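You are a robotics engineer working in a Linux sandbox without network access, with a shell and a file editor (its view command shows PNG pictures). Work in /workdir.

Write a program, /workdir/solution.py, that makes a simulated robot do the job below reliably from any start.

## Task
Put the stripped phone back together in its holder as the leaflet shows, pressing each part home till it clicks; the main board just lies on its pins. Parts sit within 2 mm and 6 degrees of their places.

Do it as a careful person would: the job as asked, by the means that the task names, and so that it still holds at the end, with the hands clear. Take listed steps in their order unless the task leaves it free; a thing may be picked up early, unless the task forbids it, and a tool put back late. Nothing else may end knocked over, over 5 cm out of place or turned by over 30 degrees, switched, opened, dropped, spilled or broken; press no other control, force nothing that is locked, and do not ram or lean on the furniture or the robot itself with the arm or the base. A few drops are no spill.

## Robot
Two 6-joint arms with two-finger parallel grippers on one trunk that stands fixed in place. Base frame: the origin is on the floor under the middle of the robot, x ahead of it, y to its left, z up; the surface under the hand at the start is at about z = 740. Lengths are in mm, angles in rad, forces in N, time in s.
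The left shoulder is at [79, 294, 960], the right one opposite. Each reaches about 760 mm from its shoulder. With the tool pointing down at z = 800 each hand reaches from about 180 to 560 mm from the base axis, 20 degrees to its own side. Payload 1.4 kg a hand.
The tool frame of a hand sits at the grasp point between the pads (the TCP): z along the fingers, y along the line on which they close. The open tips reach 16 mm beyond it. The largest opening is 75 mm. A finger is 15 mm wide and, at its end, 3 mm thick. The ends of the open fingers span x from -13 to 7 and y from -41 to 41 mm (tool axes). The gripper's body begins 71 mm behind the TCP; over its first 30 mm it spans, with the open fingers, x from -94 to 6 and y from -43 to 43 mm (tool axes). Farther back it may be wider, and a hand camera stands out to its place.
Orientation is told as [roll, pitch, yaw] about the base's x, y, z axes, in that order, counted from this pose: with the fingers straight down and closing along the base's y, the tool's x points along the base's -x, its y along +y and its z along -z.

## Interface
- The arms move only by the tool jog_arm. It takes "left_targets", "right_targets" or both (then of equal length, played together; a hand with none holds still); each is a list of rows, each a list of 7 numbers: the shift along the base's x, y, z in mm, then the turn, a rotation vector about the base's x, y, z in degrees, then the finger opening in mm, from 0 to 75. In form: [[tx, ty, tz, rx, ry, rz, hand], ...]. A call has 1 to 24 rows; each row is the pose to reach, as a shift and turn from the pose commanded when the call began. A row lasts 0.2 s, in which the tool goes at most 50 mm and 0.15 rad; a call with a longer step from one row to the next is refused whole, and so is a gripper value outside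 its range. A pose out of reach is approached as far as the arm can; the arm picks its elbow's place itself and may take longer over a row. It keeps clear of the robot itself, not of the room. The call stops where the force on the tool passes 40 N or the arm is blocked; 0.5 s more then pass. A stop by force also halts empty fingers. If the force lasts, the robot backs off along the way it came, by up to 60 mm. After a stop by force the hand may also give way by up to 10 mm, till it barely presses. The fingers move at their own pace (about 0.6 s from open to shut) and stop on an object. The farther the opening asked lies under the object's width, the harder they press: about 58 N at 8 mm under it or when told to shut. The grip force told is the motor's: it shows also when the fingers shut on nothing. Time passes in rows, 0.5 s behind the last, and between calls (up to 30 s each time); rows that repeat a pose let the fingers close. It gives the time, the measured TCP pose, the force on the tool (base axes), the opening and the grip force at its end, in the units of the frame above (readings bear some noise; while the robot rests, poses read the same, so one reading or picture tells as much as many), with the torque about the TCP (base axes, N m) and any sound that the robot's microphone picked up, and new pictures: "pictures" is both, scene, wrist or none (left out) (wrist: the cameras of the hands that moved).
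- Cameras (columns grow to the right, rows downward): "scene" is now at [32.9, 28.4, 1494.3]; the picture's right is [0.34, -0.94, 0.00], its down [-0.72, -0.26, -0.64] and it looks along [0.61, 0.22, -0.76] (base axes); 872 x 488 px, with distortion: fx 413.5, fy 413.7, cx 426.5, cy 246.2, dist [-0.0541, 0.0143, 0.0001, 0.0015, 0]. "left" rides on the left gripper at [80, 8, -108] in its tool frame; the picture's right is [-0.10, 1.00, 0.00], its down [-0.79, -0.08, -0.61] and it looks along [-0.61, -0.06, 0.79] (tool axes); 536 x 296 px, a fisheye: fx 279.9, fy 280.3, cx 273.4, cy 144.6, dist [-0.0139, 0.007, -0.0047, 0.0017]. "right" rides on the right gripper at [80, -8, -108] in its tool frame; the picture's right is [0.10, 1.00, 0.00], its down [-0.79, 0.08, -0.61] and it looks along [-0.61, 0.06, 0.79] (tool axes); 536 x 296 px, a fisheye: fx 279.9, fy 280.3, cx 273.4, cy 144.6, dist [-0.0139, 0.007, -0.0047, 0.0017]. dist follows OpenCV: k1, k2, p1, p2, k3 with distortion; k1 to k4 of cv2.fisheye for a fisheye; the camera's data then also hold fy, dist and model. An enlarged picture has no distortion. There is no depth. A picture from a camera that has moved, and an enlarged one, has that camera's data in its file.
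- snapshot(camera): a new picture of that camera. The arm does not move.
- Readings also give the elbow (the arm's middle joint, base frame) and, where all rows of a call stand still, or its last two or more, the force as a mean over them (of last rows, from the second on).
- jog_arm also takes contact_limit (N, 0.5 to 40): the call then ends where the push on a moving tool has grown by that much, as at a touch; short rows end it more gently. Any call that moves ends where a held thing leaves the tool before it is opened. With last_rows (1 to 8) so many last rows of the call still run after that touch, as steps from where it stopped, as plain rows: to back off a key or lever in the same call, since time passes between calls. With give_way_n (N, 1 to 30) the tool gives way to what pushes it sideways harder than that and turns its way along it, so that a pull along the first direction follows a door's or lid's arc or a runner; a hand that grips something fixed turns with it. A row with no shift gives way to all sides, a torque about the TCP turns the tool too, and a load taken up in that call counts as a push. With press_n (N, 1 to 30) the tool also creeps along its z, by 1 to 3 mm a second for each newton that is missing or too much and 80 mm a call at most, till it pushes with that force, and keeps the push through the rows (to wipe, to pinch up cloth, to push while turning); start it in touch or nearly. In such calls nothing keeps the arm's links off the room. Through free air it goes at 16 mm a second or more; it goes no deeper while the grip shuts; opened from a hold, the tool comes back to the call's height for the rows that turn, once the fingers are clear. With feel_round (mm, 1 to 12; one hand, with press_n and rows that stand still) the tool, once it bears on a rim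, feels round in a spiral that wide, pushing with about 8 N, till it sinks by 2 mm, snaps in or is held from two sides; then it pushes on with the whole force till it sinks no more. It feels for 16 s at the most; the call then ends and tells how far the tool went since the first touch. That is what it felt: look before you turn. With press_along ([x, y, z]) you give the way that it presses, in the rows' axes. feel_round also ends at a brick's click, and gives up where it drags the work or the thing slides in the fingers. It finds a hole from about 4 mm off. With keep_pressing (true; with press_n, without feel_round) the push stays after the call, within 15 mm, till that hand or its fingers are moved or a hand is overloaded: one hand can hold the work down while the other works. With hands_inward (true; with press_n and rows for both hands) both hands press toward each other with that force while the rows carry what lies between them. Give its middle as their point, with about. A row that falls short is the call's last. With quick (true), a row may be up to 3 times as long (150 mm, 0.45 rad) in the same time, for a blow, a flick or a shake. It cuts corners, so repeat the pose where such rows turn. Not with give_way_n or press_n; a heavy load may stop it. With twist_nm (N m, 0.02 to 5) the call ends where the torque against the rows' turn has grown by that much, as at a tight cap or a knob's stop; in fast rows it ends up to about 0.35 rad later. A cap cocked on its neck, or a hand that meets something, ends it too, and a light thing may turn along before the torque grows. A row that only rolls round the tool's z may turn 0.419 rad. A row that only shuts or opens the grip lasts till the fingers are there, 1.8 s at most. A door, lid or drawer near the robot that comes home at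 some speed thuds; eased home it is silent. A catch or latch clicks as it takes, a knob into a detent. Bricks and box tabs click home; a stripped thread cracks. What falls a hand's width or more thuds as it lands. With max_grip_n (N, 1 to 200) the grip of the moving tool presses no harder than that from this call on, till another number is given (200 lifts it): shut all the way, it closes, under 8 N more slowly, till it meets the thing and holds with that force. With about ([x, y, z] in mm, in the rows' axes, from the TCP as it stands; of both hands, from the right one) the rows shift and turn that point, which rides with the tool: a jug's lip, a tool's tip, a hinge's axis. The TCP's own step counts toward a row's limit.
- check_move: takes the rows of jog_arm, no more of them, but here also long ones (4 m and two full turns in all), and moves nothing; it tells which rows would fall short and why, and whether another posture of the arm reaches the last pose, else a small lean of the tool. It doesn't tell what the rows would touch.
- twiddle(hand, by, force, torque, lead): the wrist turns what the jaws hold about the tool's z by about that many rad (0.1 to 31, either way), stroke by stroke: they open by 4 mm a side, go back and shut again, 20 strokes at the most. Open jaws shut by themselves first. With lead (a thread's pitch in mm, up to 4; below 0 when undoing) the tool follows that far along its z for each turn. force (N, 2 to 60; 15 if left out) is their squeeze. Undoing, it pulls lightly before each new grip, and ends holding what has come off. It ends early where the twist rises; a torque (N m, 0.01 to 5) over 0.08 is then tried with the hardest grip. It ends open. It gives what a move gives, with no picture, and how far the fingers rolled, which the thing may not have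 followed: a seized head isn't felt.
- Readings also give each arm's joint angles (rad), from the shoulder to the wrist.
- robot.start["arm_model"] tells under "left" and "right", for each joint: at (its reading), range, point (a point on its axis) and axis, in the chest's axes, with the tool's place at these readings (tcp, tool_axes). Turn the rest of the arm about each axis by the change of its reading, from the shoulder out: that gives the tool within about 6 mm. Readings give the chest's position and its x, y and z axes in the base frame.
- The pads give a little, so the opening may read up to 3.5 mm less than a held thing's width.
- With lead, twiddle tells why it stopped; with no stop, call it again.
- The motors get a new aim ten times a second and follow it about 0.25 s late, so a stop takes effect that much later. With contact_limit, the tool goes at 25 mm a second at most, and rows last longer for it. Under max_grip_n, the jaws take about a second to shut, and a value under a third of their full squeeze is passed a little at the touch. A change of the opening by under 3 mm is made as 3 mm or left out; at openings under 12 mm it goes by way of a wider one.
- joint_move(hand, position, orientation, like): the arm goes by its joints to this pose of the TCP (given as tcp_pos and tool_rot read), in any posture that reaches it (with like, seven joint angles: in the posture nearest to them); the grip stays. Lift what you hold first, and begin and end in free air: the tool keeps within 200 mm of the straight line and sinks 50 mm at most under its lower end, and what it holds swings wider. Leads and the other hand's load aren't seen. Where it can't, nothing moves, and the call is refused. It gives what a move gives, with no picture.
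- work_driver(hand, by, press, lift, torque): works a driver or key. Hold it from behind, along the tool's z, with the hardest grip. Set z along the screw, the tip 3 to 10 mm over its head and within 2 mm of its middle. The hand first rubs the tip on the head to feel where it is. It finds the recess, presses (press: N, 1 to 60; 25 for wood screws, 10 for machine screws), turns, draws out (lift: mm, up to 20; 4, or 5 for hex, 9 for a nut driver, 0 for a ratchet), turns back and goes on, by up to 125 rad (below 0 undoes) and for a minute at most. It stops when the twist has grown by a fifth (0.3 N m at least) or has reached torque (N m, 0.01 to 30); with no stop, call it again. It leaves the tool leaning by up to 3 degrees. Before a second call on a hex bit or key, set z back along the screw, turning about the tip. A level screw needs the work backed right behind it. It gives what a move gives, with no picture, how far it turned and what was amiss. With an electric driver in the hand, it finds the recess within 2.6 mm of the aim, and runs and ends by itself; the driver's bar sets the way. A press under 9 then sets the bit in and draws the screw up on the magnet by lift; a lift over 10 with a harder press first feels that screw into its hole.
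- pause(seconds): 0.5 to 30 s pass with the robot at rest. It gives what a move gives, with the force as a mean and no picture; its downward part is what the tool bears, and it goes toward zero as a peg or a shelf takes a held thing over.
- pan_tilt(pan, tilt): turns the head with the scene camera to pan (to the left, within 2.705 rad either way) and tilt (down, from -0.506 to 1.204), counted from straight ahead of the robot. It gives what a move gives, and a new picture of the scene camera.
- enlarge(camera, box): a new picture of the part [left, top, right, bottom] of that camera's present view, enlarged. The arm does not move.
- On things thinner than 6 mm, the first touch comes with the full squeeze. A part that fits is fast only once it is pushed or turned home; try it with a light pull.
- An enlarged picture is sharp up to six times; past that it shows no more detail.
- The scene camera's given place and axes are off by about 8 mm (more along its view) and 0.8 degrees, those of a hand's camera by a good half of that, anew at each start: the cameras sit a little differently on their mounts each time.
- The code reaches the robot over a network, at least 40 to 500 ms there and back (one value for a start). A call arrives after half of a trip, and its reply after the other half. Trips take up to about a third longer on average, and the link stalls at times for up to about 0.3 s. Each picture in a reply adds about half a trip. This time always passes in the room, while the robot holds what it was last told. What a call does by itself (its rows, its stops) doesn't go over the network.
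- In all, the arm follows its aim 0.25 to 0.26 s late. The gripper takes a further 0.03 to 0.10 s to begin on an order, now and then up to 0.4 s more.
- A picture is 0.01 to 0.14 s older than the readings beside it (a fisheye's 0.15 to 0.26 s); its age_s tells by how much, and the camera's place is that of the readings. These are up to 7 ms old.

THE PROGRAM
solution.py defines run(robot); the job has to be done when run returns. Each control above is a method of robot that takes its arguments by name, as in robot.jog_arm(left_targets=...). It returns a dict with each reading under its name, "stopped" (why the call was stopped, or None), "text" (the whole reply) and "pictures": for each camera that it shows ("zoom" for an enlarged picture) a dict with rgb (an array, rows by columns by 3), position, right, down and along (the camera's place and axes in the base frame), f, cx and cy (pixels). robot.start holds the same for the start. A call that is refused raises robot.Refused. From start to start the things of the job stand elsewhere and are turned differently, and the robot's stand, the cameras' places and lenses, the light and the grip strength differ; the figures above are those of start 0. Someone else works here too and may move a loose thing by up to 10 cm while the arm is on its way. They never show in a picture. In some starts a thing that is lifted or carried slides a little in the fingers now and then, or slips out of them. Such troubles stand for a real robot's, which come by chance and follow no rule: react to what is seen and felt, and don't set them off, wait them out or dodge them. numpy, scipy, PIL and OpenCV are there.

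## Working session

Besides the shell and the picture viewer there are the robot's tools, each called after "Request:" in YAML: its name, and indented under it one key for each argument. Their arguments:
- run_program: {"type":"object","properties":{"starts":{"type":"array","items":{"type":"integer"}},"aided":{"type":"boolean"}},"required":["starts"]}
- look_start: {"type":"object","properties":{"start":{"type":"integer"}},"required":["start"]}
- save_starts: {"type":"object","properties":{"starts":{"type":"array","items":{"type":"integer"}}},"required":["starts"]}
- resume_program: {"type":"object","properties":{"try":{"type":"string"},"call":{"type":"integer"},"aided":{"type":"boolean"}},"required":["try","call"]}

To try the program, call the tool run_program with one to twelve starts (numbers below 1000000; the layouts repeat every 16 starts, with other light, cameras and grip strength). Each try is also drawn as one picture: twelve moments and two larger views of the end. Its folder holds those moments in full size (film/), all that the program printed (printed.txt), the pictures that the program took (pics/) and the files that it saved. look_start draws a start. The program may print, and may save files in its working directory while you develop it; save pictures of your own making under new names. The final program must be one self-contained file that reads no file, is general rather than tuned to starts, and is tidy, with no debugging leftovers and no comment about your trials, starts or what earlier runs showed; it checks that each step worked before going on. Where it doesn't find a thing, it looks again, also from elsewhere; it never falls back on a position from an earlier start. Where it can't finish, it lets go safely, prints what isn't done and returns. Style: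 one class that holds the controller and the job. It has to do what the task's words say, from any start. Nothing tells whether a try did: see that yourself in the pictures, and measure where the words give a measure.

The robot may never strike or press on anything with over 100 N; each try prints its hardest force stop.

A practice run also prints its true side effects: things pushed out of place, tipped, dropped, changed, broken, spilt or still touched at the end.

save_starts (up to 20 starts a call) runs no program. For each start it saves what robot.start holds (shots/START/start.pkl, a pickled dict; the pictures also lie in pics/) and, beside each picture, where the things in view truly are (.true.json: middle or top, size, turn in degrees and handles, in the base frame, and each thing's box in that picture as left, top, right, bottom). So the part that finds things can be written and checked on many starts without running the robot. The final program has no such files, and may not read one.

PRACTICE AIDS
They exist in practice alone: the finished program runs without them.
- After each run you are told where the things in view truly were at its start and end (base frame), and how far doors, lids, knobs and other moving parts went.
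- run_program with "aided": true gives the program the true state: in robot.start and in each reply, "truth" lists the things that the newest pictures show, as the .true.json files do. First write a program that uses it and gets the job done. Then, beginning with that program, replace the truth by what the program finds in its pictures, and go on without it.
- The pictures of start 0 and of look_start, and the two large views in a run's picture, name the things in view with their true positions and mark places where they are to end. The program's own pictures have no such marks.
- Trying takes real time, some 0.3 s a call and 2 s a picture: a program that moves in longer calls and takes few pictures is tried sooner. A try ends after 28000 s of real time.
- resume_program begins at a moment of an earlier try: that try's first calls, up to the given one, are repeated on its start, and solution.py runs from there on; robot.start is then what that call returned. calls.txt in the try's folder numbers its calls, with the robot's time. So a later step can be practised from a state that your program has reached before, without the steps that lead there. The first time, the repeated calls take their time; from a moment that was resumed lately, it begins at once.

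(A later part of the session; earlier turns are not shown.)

```bash
cd /workdir
python3 -c "
import pickle;p=pickle.load(open('/workdir/fm5.pkl','rb'))[0];print({k:round(v,2) for k,v in p.items()})"
cat > p1.py <<'EOF'
"""Put the stripped phone back together in its holder.

All poses are 4 x 4 matrices in the phone's own axes: the origin in the middle of its floor, X across
it, Y toward its camera end, Z up. Lengths are in mm, angles in rad, forces in N.
"""
import itertools
from types import SimpleNamespace as Record

import cv2
import numpy as np
from numpy.linalg import inv, norm, solve
from scipy.spatial import ConvexHull
from scipy.spatial.transform import Rotation


# ---------------------------------------------------------------------------------------- geometry

def pose(x=0.0, y=0.0, z=0.0, yaw=0.0):
    return motion([x, y, z, 0, 0, yaw])


def motion(twist):
    """The pose that a shift and a rotation vector describe."""
    matrix = np.eye(4)
    matrix[:3, :3] = cv2.Rodrigues(np.array(twist[3:], float))[0]
    matrix[:3, 3] = twist[:3]
    return matrix


def twist_of(matrix):
    return np.r_[matrix[:3, 3], Rotation.from_matrix(matrix[:3, :3]).as_rotvec()]


def axes_at(axes, place):
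    matrix = np.eye(4)
    matrix[:3, :3] = np.transpose(axes)
    matrix[:3, 3] = place
    return matrix


def apply(matrix, points):
    return np.asarray(points) @ matrix[:3, :3].T + matrix[:3, 3]


def yaw_of(matrix):
    return np.arctan2(matrix[1, 0], matrix[0, 0])


def tilt_of(matrix):
    return np.arccos(np.clip(matrix[2, 2], -1, 1))


def slopes(function, size, step=1e-3):
    """The value of a function at zero, and its Jacobian there."""
    value = function(np.zeros(size))
    return value, np.array([(function(d) - value) / step for d in step * np.eye(size)]).T


def ramp(start, end, steps):
    return [start + (end - start) * k / steps for k in range(1, steps + 1)]


def rect(x, y, width, length):
    return np.array([[-1, -1], [1, -1], [1, 1], [-1, 1]]) * [width / 2, length / 2] + [x, y]


def disc(x, y, radius, sides=20):
    angles = np.arange(sides) * 2 * np.pi / sides
    return np.c_[np.cos(angles), np.sin(angles)] * radius * (1 + 3.3 / sides ** 2) + [x, y]


def stack(*layers):
    """The corners of a convex solid from outlines, each followed by its height."""
    return np.vstack([np.c_[outline, np.full(len(outline), z)] for outline, z in zip(layers[::2], layers[1::2])])


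def prism(outline, low, high):
    return stack(outline, low, outline, high)


def mark(outline, z):
    """Something printed or stuck on a face at that height."""
    return prism(outline, z - 0.1, z + 0.05)


def walls(x, y, width, length, section):
    """Four walls round an opening; their section is given as (distance outward, height)."""
    rings = np.array([stack(rect(x, y, width + 2 * out, length + 2 * out), z) for out, z in section])
    return [(rings[:, [k, (k + 1) % 4]].reshape(-1, 3), "dark") for k in range(4)]


def build(*solids):
    """A model, for tracing rays and edges, from convex solids given as (corners, material)."""
    planes, edges, owners, feet = [], [], [], []
    for index, (corners, _) in enumerate(solids):
        faces = ConvexHull(corners).equations
        faces = faces[np.unique(faces.round(5) + 0.0, axis=0, return_index=True)[1]]
        on_face = (np.abs(corners @ faces[:, :3].T + faces[:, 3]) < 1e-5).astype(int)
        ends = corners[np.argwhere(np.triu(on_face @ on_face.T >= 2, 1))]
        low, high = corners[:, 2].min(), corners[:, 2].max()
        if high - low < 0.2:
            ends = ends[ends[:, :, 2].min(1) == high]
        planes.append(faces)
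        edges.append(ends)
        owners += [index] * len(ends)
        feet.append(ends[:, :, 2].max(1) == low)
    return Record(planes=np.vstack(planes).astype(np.float32), edges=np.vstack(edges), owners=np.array(owners),
                  feet=np.concatenate(feet), firsts=np.cumsum([0] + [len(p) for p in planes[:-1]]),
                  materials=np.array([list(COLOURS).index(material) for _, material in solids]))


def trace(model, origins, rays):
    """How far along each ray the model is met, and which of its solids."""
    toward = rays.astype(np.float32) @ model.planes[:, :3].T
    toward[np.abs(toward) < 1e-9] = 1e-9
    reach = -(origins.astype(np.float32) @ model.planes[:, :3].T + model.planes[:, 3]) / toward
    enter = np.maximum.reduceat(np.where(toward < 0, reach, -1e9), model.firsts, axis=1)
    leave = np.minimum.reduceat(np.where(toward > 0, reach, 1e9), model.firsts, axis=1)
    enter[(enter > leave) | (enter < 0)] = 1e6
    return enter.min(1), enter.argmin(1)


def gap(model, points):
    """About how far the nearest of the points is outside the model."""
    beyond = points @ model.planes[:, :3].T + model.planes[:, 3]
    return np.maximum.reduceat(beyond, model.firsts, axis=1).min()


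def tones(rgb):
    """Brightness and two hues on a logarithmic scale, so that their steps hardly depend on the light."""
    mix = np.array([[1 / 3, 1 / 3, 1 / 3], [2, 0, -2], [-2, 4, -2]], np.float32)
    return np.log(np.maximum(rgb, 0) + 15, dtype=np.float32) @ mix.T


def pixels(image, points):
    points = points.astype(np.float32)
    return cv2.remap(image, points[..., 0], points[..., 1], cv2.INTER_CUBIC, borderMode=cv2.BORDER_REPLICATE)


# ------------------------------------------------------------------------------ the phone, the hand

COLOURS = dict(mat=(150, 137, 112), metal=(170, 170, 168), steel=(170, 170, 168), dark=(55, 55, 57),
               grey=(85, 85, 88), white=(215, 212, 205), strip=(210, 125, 45), pink=(210, 140, 160),
               blue=(45, 80, 165), green=(25, 95, 60), gold=(175, 135, 45), yellow=(220, 180, 60),
               orange=(200, 100, 50), hand=(55, 55, 55))
MATERIALS = np.array(list(COLOURS))
TONES = tones(np.array(list(COLOURS.values())))
SHINY = np.isin(MATERIALS, ["metal", "steel"])

MAT = -30.0
STAND = MAT + 8
WALL = [(0, 0), (0, 1.8), (0.9, 2.9), (1.15, 2.9), (1.15, 0)]


def part(size, seat, solids, grip=3.0, mouth=2.5, turns=1):
    """size: of the body; seat: its foot's place in the phone; grip: how far the fingertips reach below its top;
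    mouth: how far over the seat it finds its guides; turns: how many ways round it fits (0: any)."""
    return Record(size=np.array(size, float), seat=pose(*seat), model=build(*solids), grip=grip, mouth=mouth, turns=turns)


PARTS = {
    "camera": part((18, 16, 6), (-15, 51.35, 0), [
        (prism(rect(0, 0, 18, 16), 0, 6), "metal"), (prism(disc(0, 2, 5.1), 6, 7.5), "dark"),
        (mark(disc(0, 2, 2.35), 7.5), "blue"), (mark(rect(0, -6.1, 12.2, 3.2), 6), "strip")]),
    "earpiece": part((20, 11, 6), (13, 53.85, 0), [
        (prism(rect(0, 0, 20, 11), 0, 6), "white"), (mark(rect(0, 2.2, 14, 3.5), 6), "dark"),
        (mark(rect(0, -3.5, 12.2, 3.2), 6), "strip")]),
    "charging port": part((16, 15, 6), (0, -52, 0), [
        (prism(rect(0, 0, 16, 15), 0, 6), "blue"), (prism(rect(0, -3.3, 8, 7.4), 6, 6.3), "metal"),
        (mark(rect(0, 5.4, 12.2, 3.2), 6), "strip")]),
    "loudspeaker": part((14, 17, 6), (17.5, -51, 0), [
        (prism(rect(0, 0, 14, 17), 0, 6), "dark"), (mark(rect(0, -1.75, 10, 9.5), 6), "white"),
        (mark(rect(0, -1.75, 7.6, 7.1), 6.05), "grey"), (mark(rect(0, 6.4, 10.2, 3.2), 6), "strip")]),
    "motor": part((12, 12, 6), (-17.5, -52, 0), [
        (prism(disc(0, 0, 6), 0, 6), "gold"), (mark(disc(0, 0, 4.2), 6), "dark")], turns=0),
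    "main board": part((48, 22, 1.6), (0, 28.5, 2.4), [
        (prism(rect(0, 0, 48, 22), 0, 1.6), "green"),
        (stack(rect(0, 0, 27, 15), 1.6, rect(0, 0, 27, 15), 3, rect(0, 0, 25, 13), 4), "dark"),
        (mark(rect(-20, -4, 6, 10), 1.6), "white"), (mark(disc(-20, 6, 1.9, 12), 1.6), "grey"),
        (mark(disc(20, -3, 1.9, 12), 1.6), "grey")], grip=2.6, mouth=4.2),
    "shield": part((30, 18, 4), (0, 28.5, 4), [(prism(rect(0, 0, 30, 18), 0, 4), "metal")], grip=2.8, mouth=2, turns=2),
    "battery": part((44, 52, 7), (0, -12.85, 0), [
        (prism(rect(0, 0, 44, 52), 0, 7), "dark"), (mark(rect(0, 19, 42, 3.2), 7), "yellow"),
        (mark(rect(0, 23.4, 20.2, 3.2), 7), "strip"), (mark(rect(-6.3, -19, 21, 6.2), 7), "white")], grip=3.5),
    "back cover": part((58, 128, 10), (0, 0, 0), [
        (stack(rect(0, 0, 58, 128), 0, rect(0, 0, 58, 128), 8.5, rect(0, 0, 55, 125), 10), "orange"),
        (mark(disc(-15, 53, 7), 10), "dark"), (mark(disc(-2, 53, 2, 12), 10), "white")], grip=6.5),
}

HOLDER = Record(size=np.array([100.0, 164, 0]), turns=1, model=build(
    (prism(rect(0, 0, 100, 164), MAT, -18), "dark"),
    (prism(rect(0, 0, 58, 128), -6, -0.05), "dark"),
    (prism(rect(0, 0, 52, 124), -6, 0), "metal"),
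    *[(prism(rect(0, y, 31.5, 11.9), -18, -1.8), "metal") for y in (-70.25, 70.25)],
    *walls(0, 0, 52, 124, [(0, 0), (0, 2.8), (1, 2.8), (2, 0.8), (2, 0)]),
    *[wall for name in ("camera", "earpiece", "charging port", "loudspeaker", "motor", "battery")
      for wall in walls(*PARTS[name].seat[:2, 3], *PARTS[name].size[:2] + 0.6, WALL)],
    *[(mark(rect(x, y, width, 3.25), 0), "strip") for x, y, width in [
        (-15, 45.8, 14.2), (13, 50.8, 16.2), (0, 10.8, 20.2), (0, -46.9, 12.2), (17.5, -44.9, 10.2)]],
    (prism(rect(0, 28.5, 12, 12), 0, 2.2), "pink"),
    *[(prism(rect(x, 29.1, 6.9, 18.6), 0, 2.4), "steel") for x in (-20.6, 20.6)],
    *[(stack(disc(x, y, 1.3, 8), 2.4, disc(x, y, 1.3, 8), 5.4, disc(x, y, 0.4, 8), 7.6), "steel")
      for x, y in ((-20, 34.5), (20, 25.5))]))

# The finger on the tool's +y side, from its pad's plane: its solids, and the stretches of its outline that the
# hand's camera sees, each with a number of points.
FINGER = build(
    (np.array([[6.5, 0, 16.2], [-5.2, 0, 16.2], [6.5, 3.2, 16.2], [-5.2, 3.2, 16.2],
               [6.5, 0, -12], [-31, 0, -12], [6.5, 8, -12], [-31, 8, -12]]), "hand"),
    (np.array([[6.5, 0, -12], [-31, 0, -12], [6.5, 8, -12], [-31, 8, -12],
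               [6.5, 0, -71], [-86, 0, -71], [6.5, 38, -71], [-86, 38, -71]]), "hand"))
FINGER_OUTLINE = [((5.74, 6.8, -6), (5.79, 3.08, 14.99), 14), ((6.31, 2.28, 15.23), (6.46, 1.31, 15.32), 3),
                  ((6.38, 0.1, 16.05), (-3, 0.06, 16.2), 10), ((-6, 0.04, 15.15), (-22, 0.18, -2.45), 12),
                  ((-22, 0.36, -2.23), (-40, 1.51, -22.49), 8)]
PALM = build((prism(rect(-44, 0, 100, 86), -110, -71), "hand"))
FINGERTIP = np.array([[6.4, 0, 16.1], [-4.6, 0, 16.1]])
EOF
python3 -c "
exec(open('/workdir/p1.py').read()); print(len(HOLDER.model.planes),len(HOLDER.model.edges)); print({k:(len(p.model.planes),len(p.model.edges)) for k,p in PARTS.items()})"; python3 -c "
import pickle;s=pickle.load(open('/workdir/shots/0/start.pkl','rb'));print(s.keys()); print({k:{a:(b.shape if a=='rgb' else b) for a,b in v.items()} for k,v in s['pictures'].items()})"; cat /workdir/runs/009_start0/pics/*zoom.json | head -c 900
```

```text
{'zb': np.float64(10.43), 'zf': np.float64(28.22), 'zc': np.float64(26.49), 'cw': np.float64(31.26), 'cy0': np.float64(64.19), 'cy1': np.float64(75.95), 'zbody': 24, 'bw': 58, 'bl': 128, 'rw': np.float64(51.71), 'rl': np.float64(123.74), 'rt': 2, 'rh': np.float64(1.95), 'rc': 1, 'rch': 2, 'wh': np.float64(2.42), 'wt': np.float64(1.11), 'wc': 0.9, 'wv': 2, 'bh': np.float64(2.79), 'bv': 1.5, 'camx': np.float64(-15.04), 'camy': np.float64(51.25), 'camw': np.float64(18.56), 'camh': np.float64(16.61), 'earx': np.float64(12.98), 'eary': np.float64(53.74), 'earw': np.float64(20.51), 'earh': np.float64(11.61), 'batx': np.float64(-0.03), 'baty': np.float64(-12.83), 'batw': np.float64(44.6), 'bath': np.float64(52.64), 'motx': np.float64(-17.45), 'moty': np.float64(-51.9), 'motw': np.float64(12.56), 'moth': np.float64(12.58), 'portx': np.float64(0.02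), 'porty': np.float64(-51.91), 'portw': np.float64(16.6), 'porth': np.float64(15.56), 'spkx': np.float64(17.47), 'spky': np.float64(-50.91), 'spkw': np.float64(14.6), 'spkh': np.float64(17.59), 'pinkx': np.float64(-0.03), 'pinky': np.float64(28.43), 'pinkw': np.float64(11.97), 'pinkh': np.float64(11.75), 'pinkz': np.float64(2.15), 'scamy': np.float64(45.68), 'scamw': np.float64(14.2), 'seary': np.float64(50.7), 'searw': np.float64(16.27), 'sbaty': np.float64(10.79), 'sbatw': np.float64(20.26), 'sporty': np.float64(-46.83), 'sportw': np.float64(12.19), 'sspky': np.float64(-44.83), 'sspkw': np.float64(10.19), 'sh': np.float64(3.27), 'blx': np.float64(20.64), 'bly': np.float64(29.05), 'blw': np.float64(6.39), 'blh': np.float64(18.38), 'blz': np.float64(2.45), 'p1x': np.float64(-20.12), 'p1y': np.float64(34.46), 'p2x': np.float64(20.06), 'p2y': np.float64(25.22), 'pr': np.float64(1.28), 'pz1': np.float64(5.43), 'pz2': np.float64(7.66), 'pr2': 0.4}
310 616
{'camera': (56, 96), 'earpiece': (18, 20), 'charging port': (18, 28), 'loudspeaker': (24, 24), 'motor': (44, 80), 'main board': (50, 60), 'shield': (6, 12), 'battery': (24, 24), 'back cover': (46, 52)}
dict_keys(['stopped', 'text', 'time', 'left_tcp_pos', 'left_tool_rot', 'left_contact_force', 'left_torque', 'left_opening', 'left_gripper_force', 'left_joint angles', 'left_elbow', 'right_tcp_pos', 'right_tool_rot', 'right_contact_force', 'right_torque', 'right_opening', 'right_gripper_force', 'right_joint angles', 'right_elbow', 'chest position', 'chest axes', 'head pan, tilt', 'pictures', 'arm_model'])
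{'scene': {'position': array([  32.9,   28.4, 1494.3]), 'right': array([ 0.3382, -0.9411,  0.    ]), 'down': array([-0.7194, -0.2585, -0.6447]), 'along': array([ 0.6067,  0.218 , -0.7645]), 'f': 413.5, 'cx': 426.5, 'cy': 246.2, 'fy': 413.7, 'dist': array([-0.0541,  0.0143,  0.0001,  0.0015,  0.    ]), 'model': 'radial', 'age_s': 0.027, 'rgb': (488, 872, 3)}, 'right': {'position': array([ 201. , -446.9, 1109.8]), 'right': array([-0.0858,  0.9963, -0.0025]), 'down': array([0.7893, 0.0696, 0.6101]), 'along': array([ 0.6079,  0.0503, -0.7924]), 'f': 279.9, 'cx': 273.4, 'cy': 144.6, 'fy': 280.3, 'dist': array([-0.0139,  0.007 , -0.0047,  0.0017]), 'model': 'fisheye', 'age_s': 0.189, 'rgb': (296, 536, 3)}, 'left': {'position': array([ 260. ,  211.3, 1076.3]), 'right': array([ 0.1069,  0.9942, -0.0146]), 'down': array([ 0.7881, -0.0758,  0.6109]), 'along': array([ 0.6062, -0.0768, -0.7916]), 'f': 279.9, 'cx': 273.4, 'cy': 144.6, 'fy': 280.3, 'dist': array([-0.0139,  0.007 , -0.0047,  0.0017]), 'model': 'fisheye', 'age_s': 0.218, 'rgb': (296, 536, 3)}}
{"position": [31.4, -4.0, 1486.3], "right": [-0.0517, -0.9987, 0.0], "down": [-0.8234, 0.0426, -0.5658], "along": [0.5651, -0.0292, -0.8245], "f": 1187.3, "cx": 444.1, "cy": 235.4, "age_s": 0.047}{"position": [31.4, -4.0, 1486.3], "right": [-0.0517, -0.9987, 0.0], "down": [-0.8234, 0.0426, -0.5658], "along": [0.5651, -0.0292, -0.8245], "f": 2101.2, "cx": 808.5, "cy": 226.5, "age_s": 0.02}{"position": [31.4, -4.0, 1486.3], "right": [-0.0517, -0.9987, 0.0], "down": [-0.8234, 0.0426, -0.5658], "along": [0.5651, -0.0292, -0.8245], "f": 2107.4, "cx": 89.6, "cy": 226.6, "age_s": 0.027}{"position": [456.6, 120.4, 990.8], "right": [-0.8992, 0.4323, -0.0673], "down": [0.4125, 0.889, 0.1987], "along": [0.1458, 0.1509, -0.9777], "f": 710.1,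 "cx": 253.6, "cy": 206.0, "age_s": 0.23}{"position": [456.5, 120.6, 990.7], "right": [-0.8994, 0.4323, -0.0656], "down": [0.4128, 0.8889, 0.1982], "along": [0.1
```

```bash
cd /workdir && ls -la
```

```text
total 3084
drwxr-xr-x  6 agent agent    4096 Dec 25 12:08 .
drwxr-xr-x 22 root  root     4096 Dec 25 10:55 ..
-rw-r--r--  1 agent agent    1328 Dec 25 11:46 an4.py
-rw-r--r--  1 agent agent     340 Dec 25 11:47 an4b.py
-rw-r--r--  1 agent agent    1422 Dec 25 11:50 cal1.py
-rw-r--r--  1 agent agent    1189 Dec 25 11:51 cal2.py
-rw-r--r--  1 agent agent    3141 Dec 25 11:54 devlib.py
-rw-r--r--  1 agent agent     768 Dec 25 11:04 e1.py
-rw-r--r--  1 agent agent    2040 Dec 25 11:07 e2.py
-rw-r--r--  1 agent agent    1087 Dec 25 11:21 e3.py
-rw-r--r--  1 agent agent    1405 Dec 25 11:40 e4.py
-rw-r--r--  1 agent agent    2013 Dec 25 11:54 e5.py
-rw-r--r--  1 agent agent    3107 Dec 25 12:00 fg.py
-rw-r--r--  1 agent agent    3178 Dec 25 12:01 fg2.py
-rw-r--r--  1 agent agent    2502 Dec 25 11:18 fm.py
-rw-r--r--  1 agent agent    1668 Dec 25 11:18 fm0.pkl
-rw-r--r--  1 agent agent    2413 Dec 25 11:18 fm1.pkl
-rw-r--r--  1 agent agent    2765 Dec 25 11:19 fm2.pkl
-rw-r--r--  1 agent agent    1231 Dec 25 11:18 fm2.py
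-rw-r--r--  1 agent agent    2765 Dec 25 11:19 fm3.pkl
-rw-r--r--  1 agent agent    2056 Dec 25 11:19 fm3.py
-rw-r--r--  1 agent agent    2035 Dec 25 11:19 fm4.py
-rw-r--r--  1 agent agent   10662 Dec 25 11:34 fm5.pkl
-rw-r--r--  1 agent agent    1604 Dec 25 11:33 fm5.py
-rw-r--r--  1 agent agent    1848 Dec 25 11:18 geo.py
-rw-r--r--  1 agent agent 2956518 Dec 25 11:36 id1.pkl
-rw-r--r--  1 agent agent     916 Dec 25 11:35 id1.py
-rw-r--r--  1 agent agent     579 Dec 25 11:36 id2.py
-rw-r--r--  1 agent agent     925 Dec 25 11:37 id3.py
-rw-r--r--  1 agent agent    2055 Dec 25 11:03 kin.py
-rw-r--r--  1 agent agent   10198 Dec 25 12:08 p1.py
-rw-r--r--  1 agent agent    6646 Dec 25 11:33 pg.py
drwxr-xr-x  2 agent agent    4096 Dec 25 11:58 pics
-rw-r--r--  1 agent agent     894 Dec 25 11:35 plot.py
-rw-r--r--  1 agent agent    1872 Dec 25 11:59 pm0.py
-rw-r--r--  1 agent agent    1220 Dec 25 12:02 reach.py
drwxr-xr-x 15 agent agent    4096 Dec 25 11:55 runs
drwxr-xr-x 18 agent agent    4096 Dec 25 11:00 shots
-rw-r--r--  1 agent agent    5154 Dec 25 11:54 solution.py
drwxr-xr-x  3 agent agent    4096 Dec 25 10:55 start0
-rw-r--r--  1 agent agent     837 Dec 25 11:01 t1.py
-rw-r--r--  1 agent agent    1170 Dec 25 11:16 t2.py
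-rw-r--r--  1 agent agent     847 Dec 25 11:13 view.py
```

```bash
cd /workdir && cat p1.py
```

```text
"""Put the stripped phone back together in its holder.

All poses are 4 x 4 matrices in the phone's own axes: the origin in the middle of its floor, X across
it, Y toward its camera end, Z up. Lengths are in mm, angles in rad, forces in N.
"""
import itertools
from types import SimpleNamespace as Record

import cv2
import numpy as np
from numpy.linalg import inv, norm, solve
from scipy.spatial import ConvexHull
from scipy.spatial.transform import Rotation


# ---------------------------------------------------------------------------------------- geometry

def pose(x=0.0, y=0.0, z=0.0, yaw=0.0):
    return motion([x, y, z, 0, 0, yaw])


def motion(twist):
    """The pose that a shift and a rotation vector describe."""
    matrix = np.eye(4)
    matrix[:3, :3] = cv2.Rodrigues(np.array(twist[3:], float))[0]
    matrix[:3, 3] = twist[:3]
    return matrix


def twist_of(matrix):
    return np.r_[matrix[:3, 3], Rotation.from_matrix(matrix[:3, :3]).as_rotvec()]


def axes_at(axes, place):
    matrix = np.eye(4)
    matrix[:3, :3] = np.transpose(axes)
    matrix[:3, 3] = place
    return matrix


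def apply(matrix, points):
    return np.asarray(points) @ matrix[:3, :3].T + matrix[:3, 3]


def yaw_of(matrix):
    return np.arctan2(matrix[1, 0], matrix[0, 0])


def tilt_of(matrix):
    return np.arccos(np.clip(matrix[2, 2], -1, 1))


def slopes(function, size, step=1e-3):
    """The value of a function at zero, and its Jacobian there."""
    value = function(np.zeros(size))
    return value, np.array([(function(d) - value) / step for d in step * np.eye(size)]).T


def ramp(start, end, steps):
    return [start + (end - start) * k / steps for k in range(1, steps + 1)]


def rect(x, y, width, length):
    return np.array([[-1, -1], [1, -1], [1, 1], [-1, 1]]) * [width / 2, length / 2] + [x, y]


def disc(x, y, radius, sides=20):
    angles = np.arange(sides) * 2 * np.pi / sides
    return np.c_[np.cos(angles), np.sin(angles)] * radius * (1 + 3.3 / sides ** 2) + [x, y]


def stack(*layers):
    """The corners of a convex solid from outlines, each followed by its height."""
    return np.vstack([np.c_[outline, np.full(len(outline), z)] for outline, z in zip(layers[::2], layers[1::2])])


def prism(outline, low, high):
    return stack(outline, low, outline, high)


def mark(outline, z):
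    """Something printed or stuck on a face at that height."""
    return prism(outline, z - 0.1, z + 0.05)


def walls(x, y, width, length, section):
    """Four walls round an opening; their section is given as (distance outward, height)."""
    rings = np.array([stack(rect(x, y, width + 2 * out, length + 2 * out), z) for out, z in section])
    return [(rings[:, [k, (k + 1) % 4]].reshape(-1, 3), "dark") for k in range(4)]


def build(*solids):
    """A model, for tracing rays and edges, from convex solids given as (corners, material)."""
    planes, edges, owners, feet = [], [], [], []
    for index, (corners, _) in enumerate(solids):
        faces = ConvexHull(corners).equations
        faces = faces[np.unique(faces.round(5) + 0.0, axis=0, return_index=True)[1]]
        on_face = (np.abs(corners @ faces[:, :3].T + faces[:, 3]) < 1e-5).astype(int)
        ends = corners[np.argwhere(np.triu(on_face @ on_face.T >= 2, 1))]
        low, high = corners[:, 2].min(), corners[:, 2].max()
        if high - low < 0.2:
            ends = ends[ends[:, :, 2].min(1) == high]
        planes.append(faces)
        edges.append(ends)
        owners += [index] * len(ends)
        feet.append(ends[:, :, 2].max(1) == low)
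    return Record(planes=np.vstack(planes).astype(np.float32), edges=np.vstack(edges), owners=np.array(owners),
                  feet=np.concatenate(feet), firsts=np.cumsum([0] + [len(p) for p in planes[:-1]]),
                  materials=np.array([list(COLOURS).index(material) for _, material in solids]))


def trace(model, origins, rays):
    """How far along each ray the model is met, and which of its solids."""
    toward = rays.astype(np.float32) @ model.planes[:, :3].T
    toward[np.abs(toward) < 1e-9] = 1e-9
    reach = -(origins.astype(np.float32) @ model.planes[:, :3].T + model.planes[:, 3]) / toward
    enter = np.maximum.reduceat(np.where(toward < 0, reach, -1e9), model.firsts, axis=1)
    leave = np.minimum.reduceat(np.where(toward > 0, reach, 1e9), model.firsts, axis=1)
    enter[(enter > leave) | (enter < 0)] = 1e6
    return enter.min(1), enter.argmin(1)


def gap(model, points):
    """About how far the nearest of the points is outside the model."""
    beyond = points @ model.planes[:, :3].T + model.planes[:, 3]
    return np.maximum.reduceat(beyond, model.firsts, axis=1).min()


def tones(rgb):
    """Brightness and two hues on a logarithmic scale, so that their steps hardly depend on the light."""
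    mix = np.array([[1 / 3, 1 / 3, 1 / 3], [2, 0, -2], [-2, 4, -2]], np.float32)
    return np.log(np.maximum(rgb, 0) + 15, dtype=np.float32) @ mix.T


def pixels(image, points):
    points = points.astype(np.float32)
    return cv2.remap(image, points[..., 0], points[..., 1], cv2.INTER_CUBIC, borderMode=cv2.BORDER_REPLICATE)


# ------------------------------------------------------------------------------ the phone, the hand

COLOURS = dict(mat=(150, 137, 112), metal=(170, 170, 168), steel=(170, 170, 168), dark=(55, 55, 57),
               grey=(85, 85, 88), white=(215, 212, 205), strip=(210, 125, 45), pink=(210, 140, 160),
               blue=(45, 80, 165), green=(25, 95, 60), gold=(175, 135, 45), yellow=(220, 180, 60),
               orange=(200, 100, 50), hand=(55, 55, 55))
MATERIALS = np.array(list(COLOURS))
TONES = tones(np.array(list(COLOURS.values())))
SHINY = np.isin(MATERIALS, ["metal", "steel"])

MAT = -30.0
STAND = MAT + 8
WALL = [(0, 0), (0, 1.8), (0.9, 2.9), (1.15, 2.9), (1.15, 0)]


def part(size, seat, solids, grip=3.0, mouth=2.5, turns=1):
    """size: of the body; seat: its foot's place in the phone; grip: how far the fingertips reach below its top;
    mouth: how far over the seat it finds its guides; turns: how many ways round it fits (0: any)."""
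    return Record(size=np.array(size, float), seat=pose(*seat), model=build(*solids), grip=grip, mouth=mouth, turns=turns)


PARTS = {
    "camera": part((18, 16, 6), (-15, 51.35, 0), [
        (prism(rect(0, 0, 18, 16), 0, 6), "metal"), (prism(disc(0, 2, 5.1), 6, 7.5), "dark"),
        (mark(disc(0, 2, 2.35), 7.5), "blue"), (mark(rect(0, -6.1, 12.2, 3.2), 6), "strip")]),
    "earpiece": part((20, 11, 6), (13, 53.85, 0), [
        (prism(rect(0, 0, 20, 11), 0, 6), "white"), (mark(rect(0, 2.2, 14, 3.5), 6), "dark"),
        (mark(rect(0, -3.5, 12.2, 3.2), 6), "strip")]),
    "charging port": part((16, 15, 6), (0, -52, 0), [
        (prism(rect(0, 0, 16, 15), 0, 6), "blue"), (prism(rect(0, -3.3, 8, 7.4), 6, 6.3), "metal"),
        (mark(rect(0, 5.4, 12.2, 3.2), 6), "strip")]),
    "loudspeaker": part((14, 17, 6), (17.5, -51, 0), [
        (prism(rect(0, 0, 14, 17), 0, 6), "dark"), (mark(rect(0, -1.75, 10, 9.5), 6), "white"),
        (mark(rect(0, -1.75, 7.6, 7.1), 6.05), "grey"), (mark(rect(0, 6.4, 10.2, 3.2), 6), "strip")]),
    "motor": part((12, 12, 6), (-17.5, -52, 0), [
        (prism(disc(0, 0, 6), 0, 6), "gold"), (mark(disc(0, 0, 4.2), 6), "dark")], turns=0),
    "main board": part((48, 22, 1.6), (0, 28.5, 2.4), [
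        (prism(rect(0, 0, 48, 22), 0, 1.6), "green"),
        (stack(rect(0, 0, 27, 15), 1.6, rect(0, 0, 27, 15), 3, rect(0, 0, 25, 13), 4), "dark"),
        (mark(rect(-20, -4, 6, 10), 1.6), "white"), (mark(disc(-20, 6, 1.9, 12), 1.6), "grey"),
        (mark(disc(20, -3, 1.9, 12), 1.6), "grey")], grip=2.6, mouth=4.2),
    "shield": part((30, 18, 4), (0, 28.5, 4), [(prism(rect(0, 0, 30, 18), 0, 4), "metal")], grip=2.8, mouth=2, turns=2),
    "battery": part((44, 52, 7), (0, -12.85, 0), [
        (prism(rect(0, 0, 44, 52), 0, 7), "dark"), (mark(rect(0, 19, 42, 3.2), 7), "yellow"),
        (mark(rect(0, 23.4, 20.2, 3.2), 7), "strip"), (mark(rect(-6.3, -19, 21, 6.2), 7), "white")], grip=3.5),
    "back cover": part((58, 128, 10), (0, 0, 0), [
        (stack(rect(0, 0, 58, 128), 0, rect(0, 0, 58, 128), 8.5, rect(0, 0, 55, 125), 10), "orange"),
        (mark(disc(-15, 53, 7), 10), "dark"), (mark(disc(-2, 53, 2, 12), 10), "white")], grip=6.5),
}

HOLDER = Record(size=np.array([100.0, 164, 0]), turns=1, model=build(
    (prism(rect(0, 0, 100, 164), MAT, -18), "dark"),
    (prism(rect(0, 0, 58, 128), -6, -0.05), "dark"),
    (prism(rect(0, 0, 52, 124), -6, 0), "metal"),
    *[(prism(rect(0, y, 31.5, 11.9), -18, -1.8), "metal") for y in (-70.25, 70.25)],
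    *walls(0, 0, 52, 124, [(0, 0), (0, 2.8), (1, 2.8), (2, 0.8), (2, 0)]),
    *[wall for name in ("camera", "earpiece", "charging port", "loudspeaker", "motor", "battery")
      for wall in walls(*PARTS[name].seat[:2, 3], *PARTS[name].size[:2] + 0.6, WALL)],
    *[(mark(rect(x, y, width, 3.25), 0), "strip") for x, y, width in [
        (-15, 45.8, 14.2), (13, 50.8, 16.2), (0, 10.8, 20.2), (0, -46.9, 12.2), (17.5, -44.9, 10.2)]],
    (prism(rect(0, 28.5, 12, 12), 0, 2.2), "pink"),
    *[(prism(rect(x, 29.1, 6.9, 18.6), 0, 2.4), "steel") for x in (-20.6, 20.6)],
    *[(stack(disc(x, y, 1.3, 8), 2.4, disc(x, y, 1.3, 8), 5.4, disc(x, y, 0.4, 8), 7.6), "steel")
      for x, y in ((-20, 34.5), (20, 25.5))]))

# The finger on the tool's +y side, from its pad's plane: its solids, and the stretches of its outline that the
# hand's camera sees, each with a number of points.
FINGER = build(
    (np.array([[6.5, 0, 16.2], [-5.2, 0, 16.2], [6.5, 3.2, 16.2], [-5.2, 3.2, 16.2],
               [6.5, 0, -12], [-31, 0, -12], [6.5, 8, -12], [-31, 8, -12]]), "hand"),
    (np.array([[6.5, 0, -12], [-31, 0, -12], [6.5, 8, -12], [-31, 8, -12],
               [6.5, 0, -71], [-86, 0, -71], [6.5, 38, -71], [-86, 38, -71]]), "hand"))
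FINGER_OUTLINE = [((5.74, 6.8, -6), (5.79, 3.08, 14.99), 14), ((6.31, 2.28, 15.23), (6.46, 1.31, 15.32), 3),
                  ((6.38, 0.1, 16.05), (-3, 0.06, 16.2), 10), ((-6, 0.04, 15.15), (-22, 0.18, -2.45), 12),
                  ((-22, 0.36, -2.23), (-40, 1.51, -22.49), 8)]
PALM = build((prism(rect(-44, 0, 100, 86), -110, -71), "hand"))
FINGERTIP = np.array([[6.4, 0, 16.1], [-4.6, 0, 16.1]])
```

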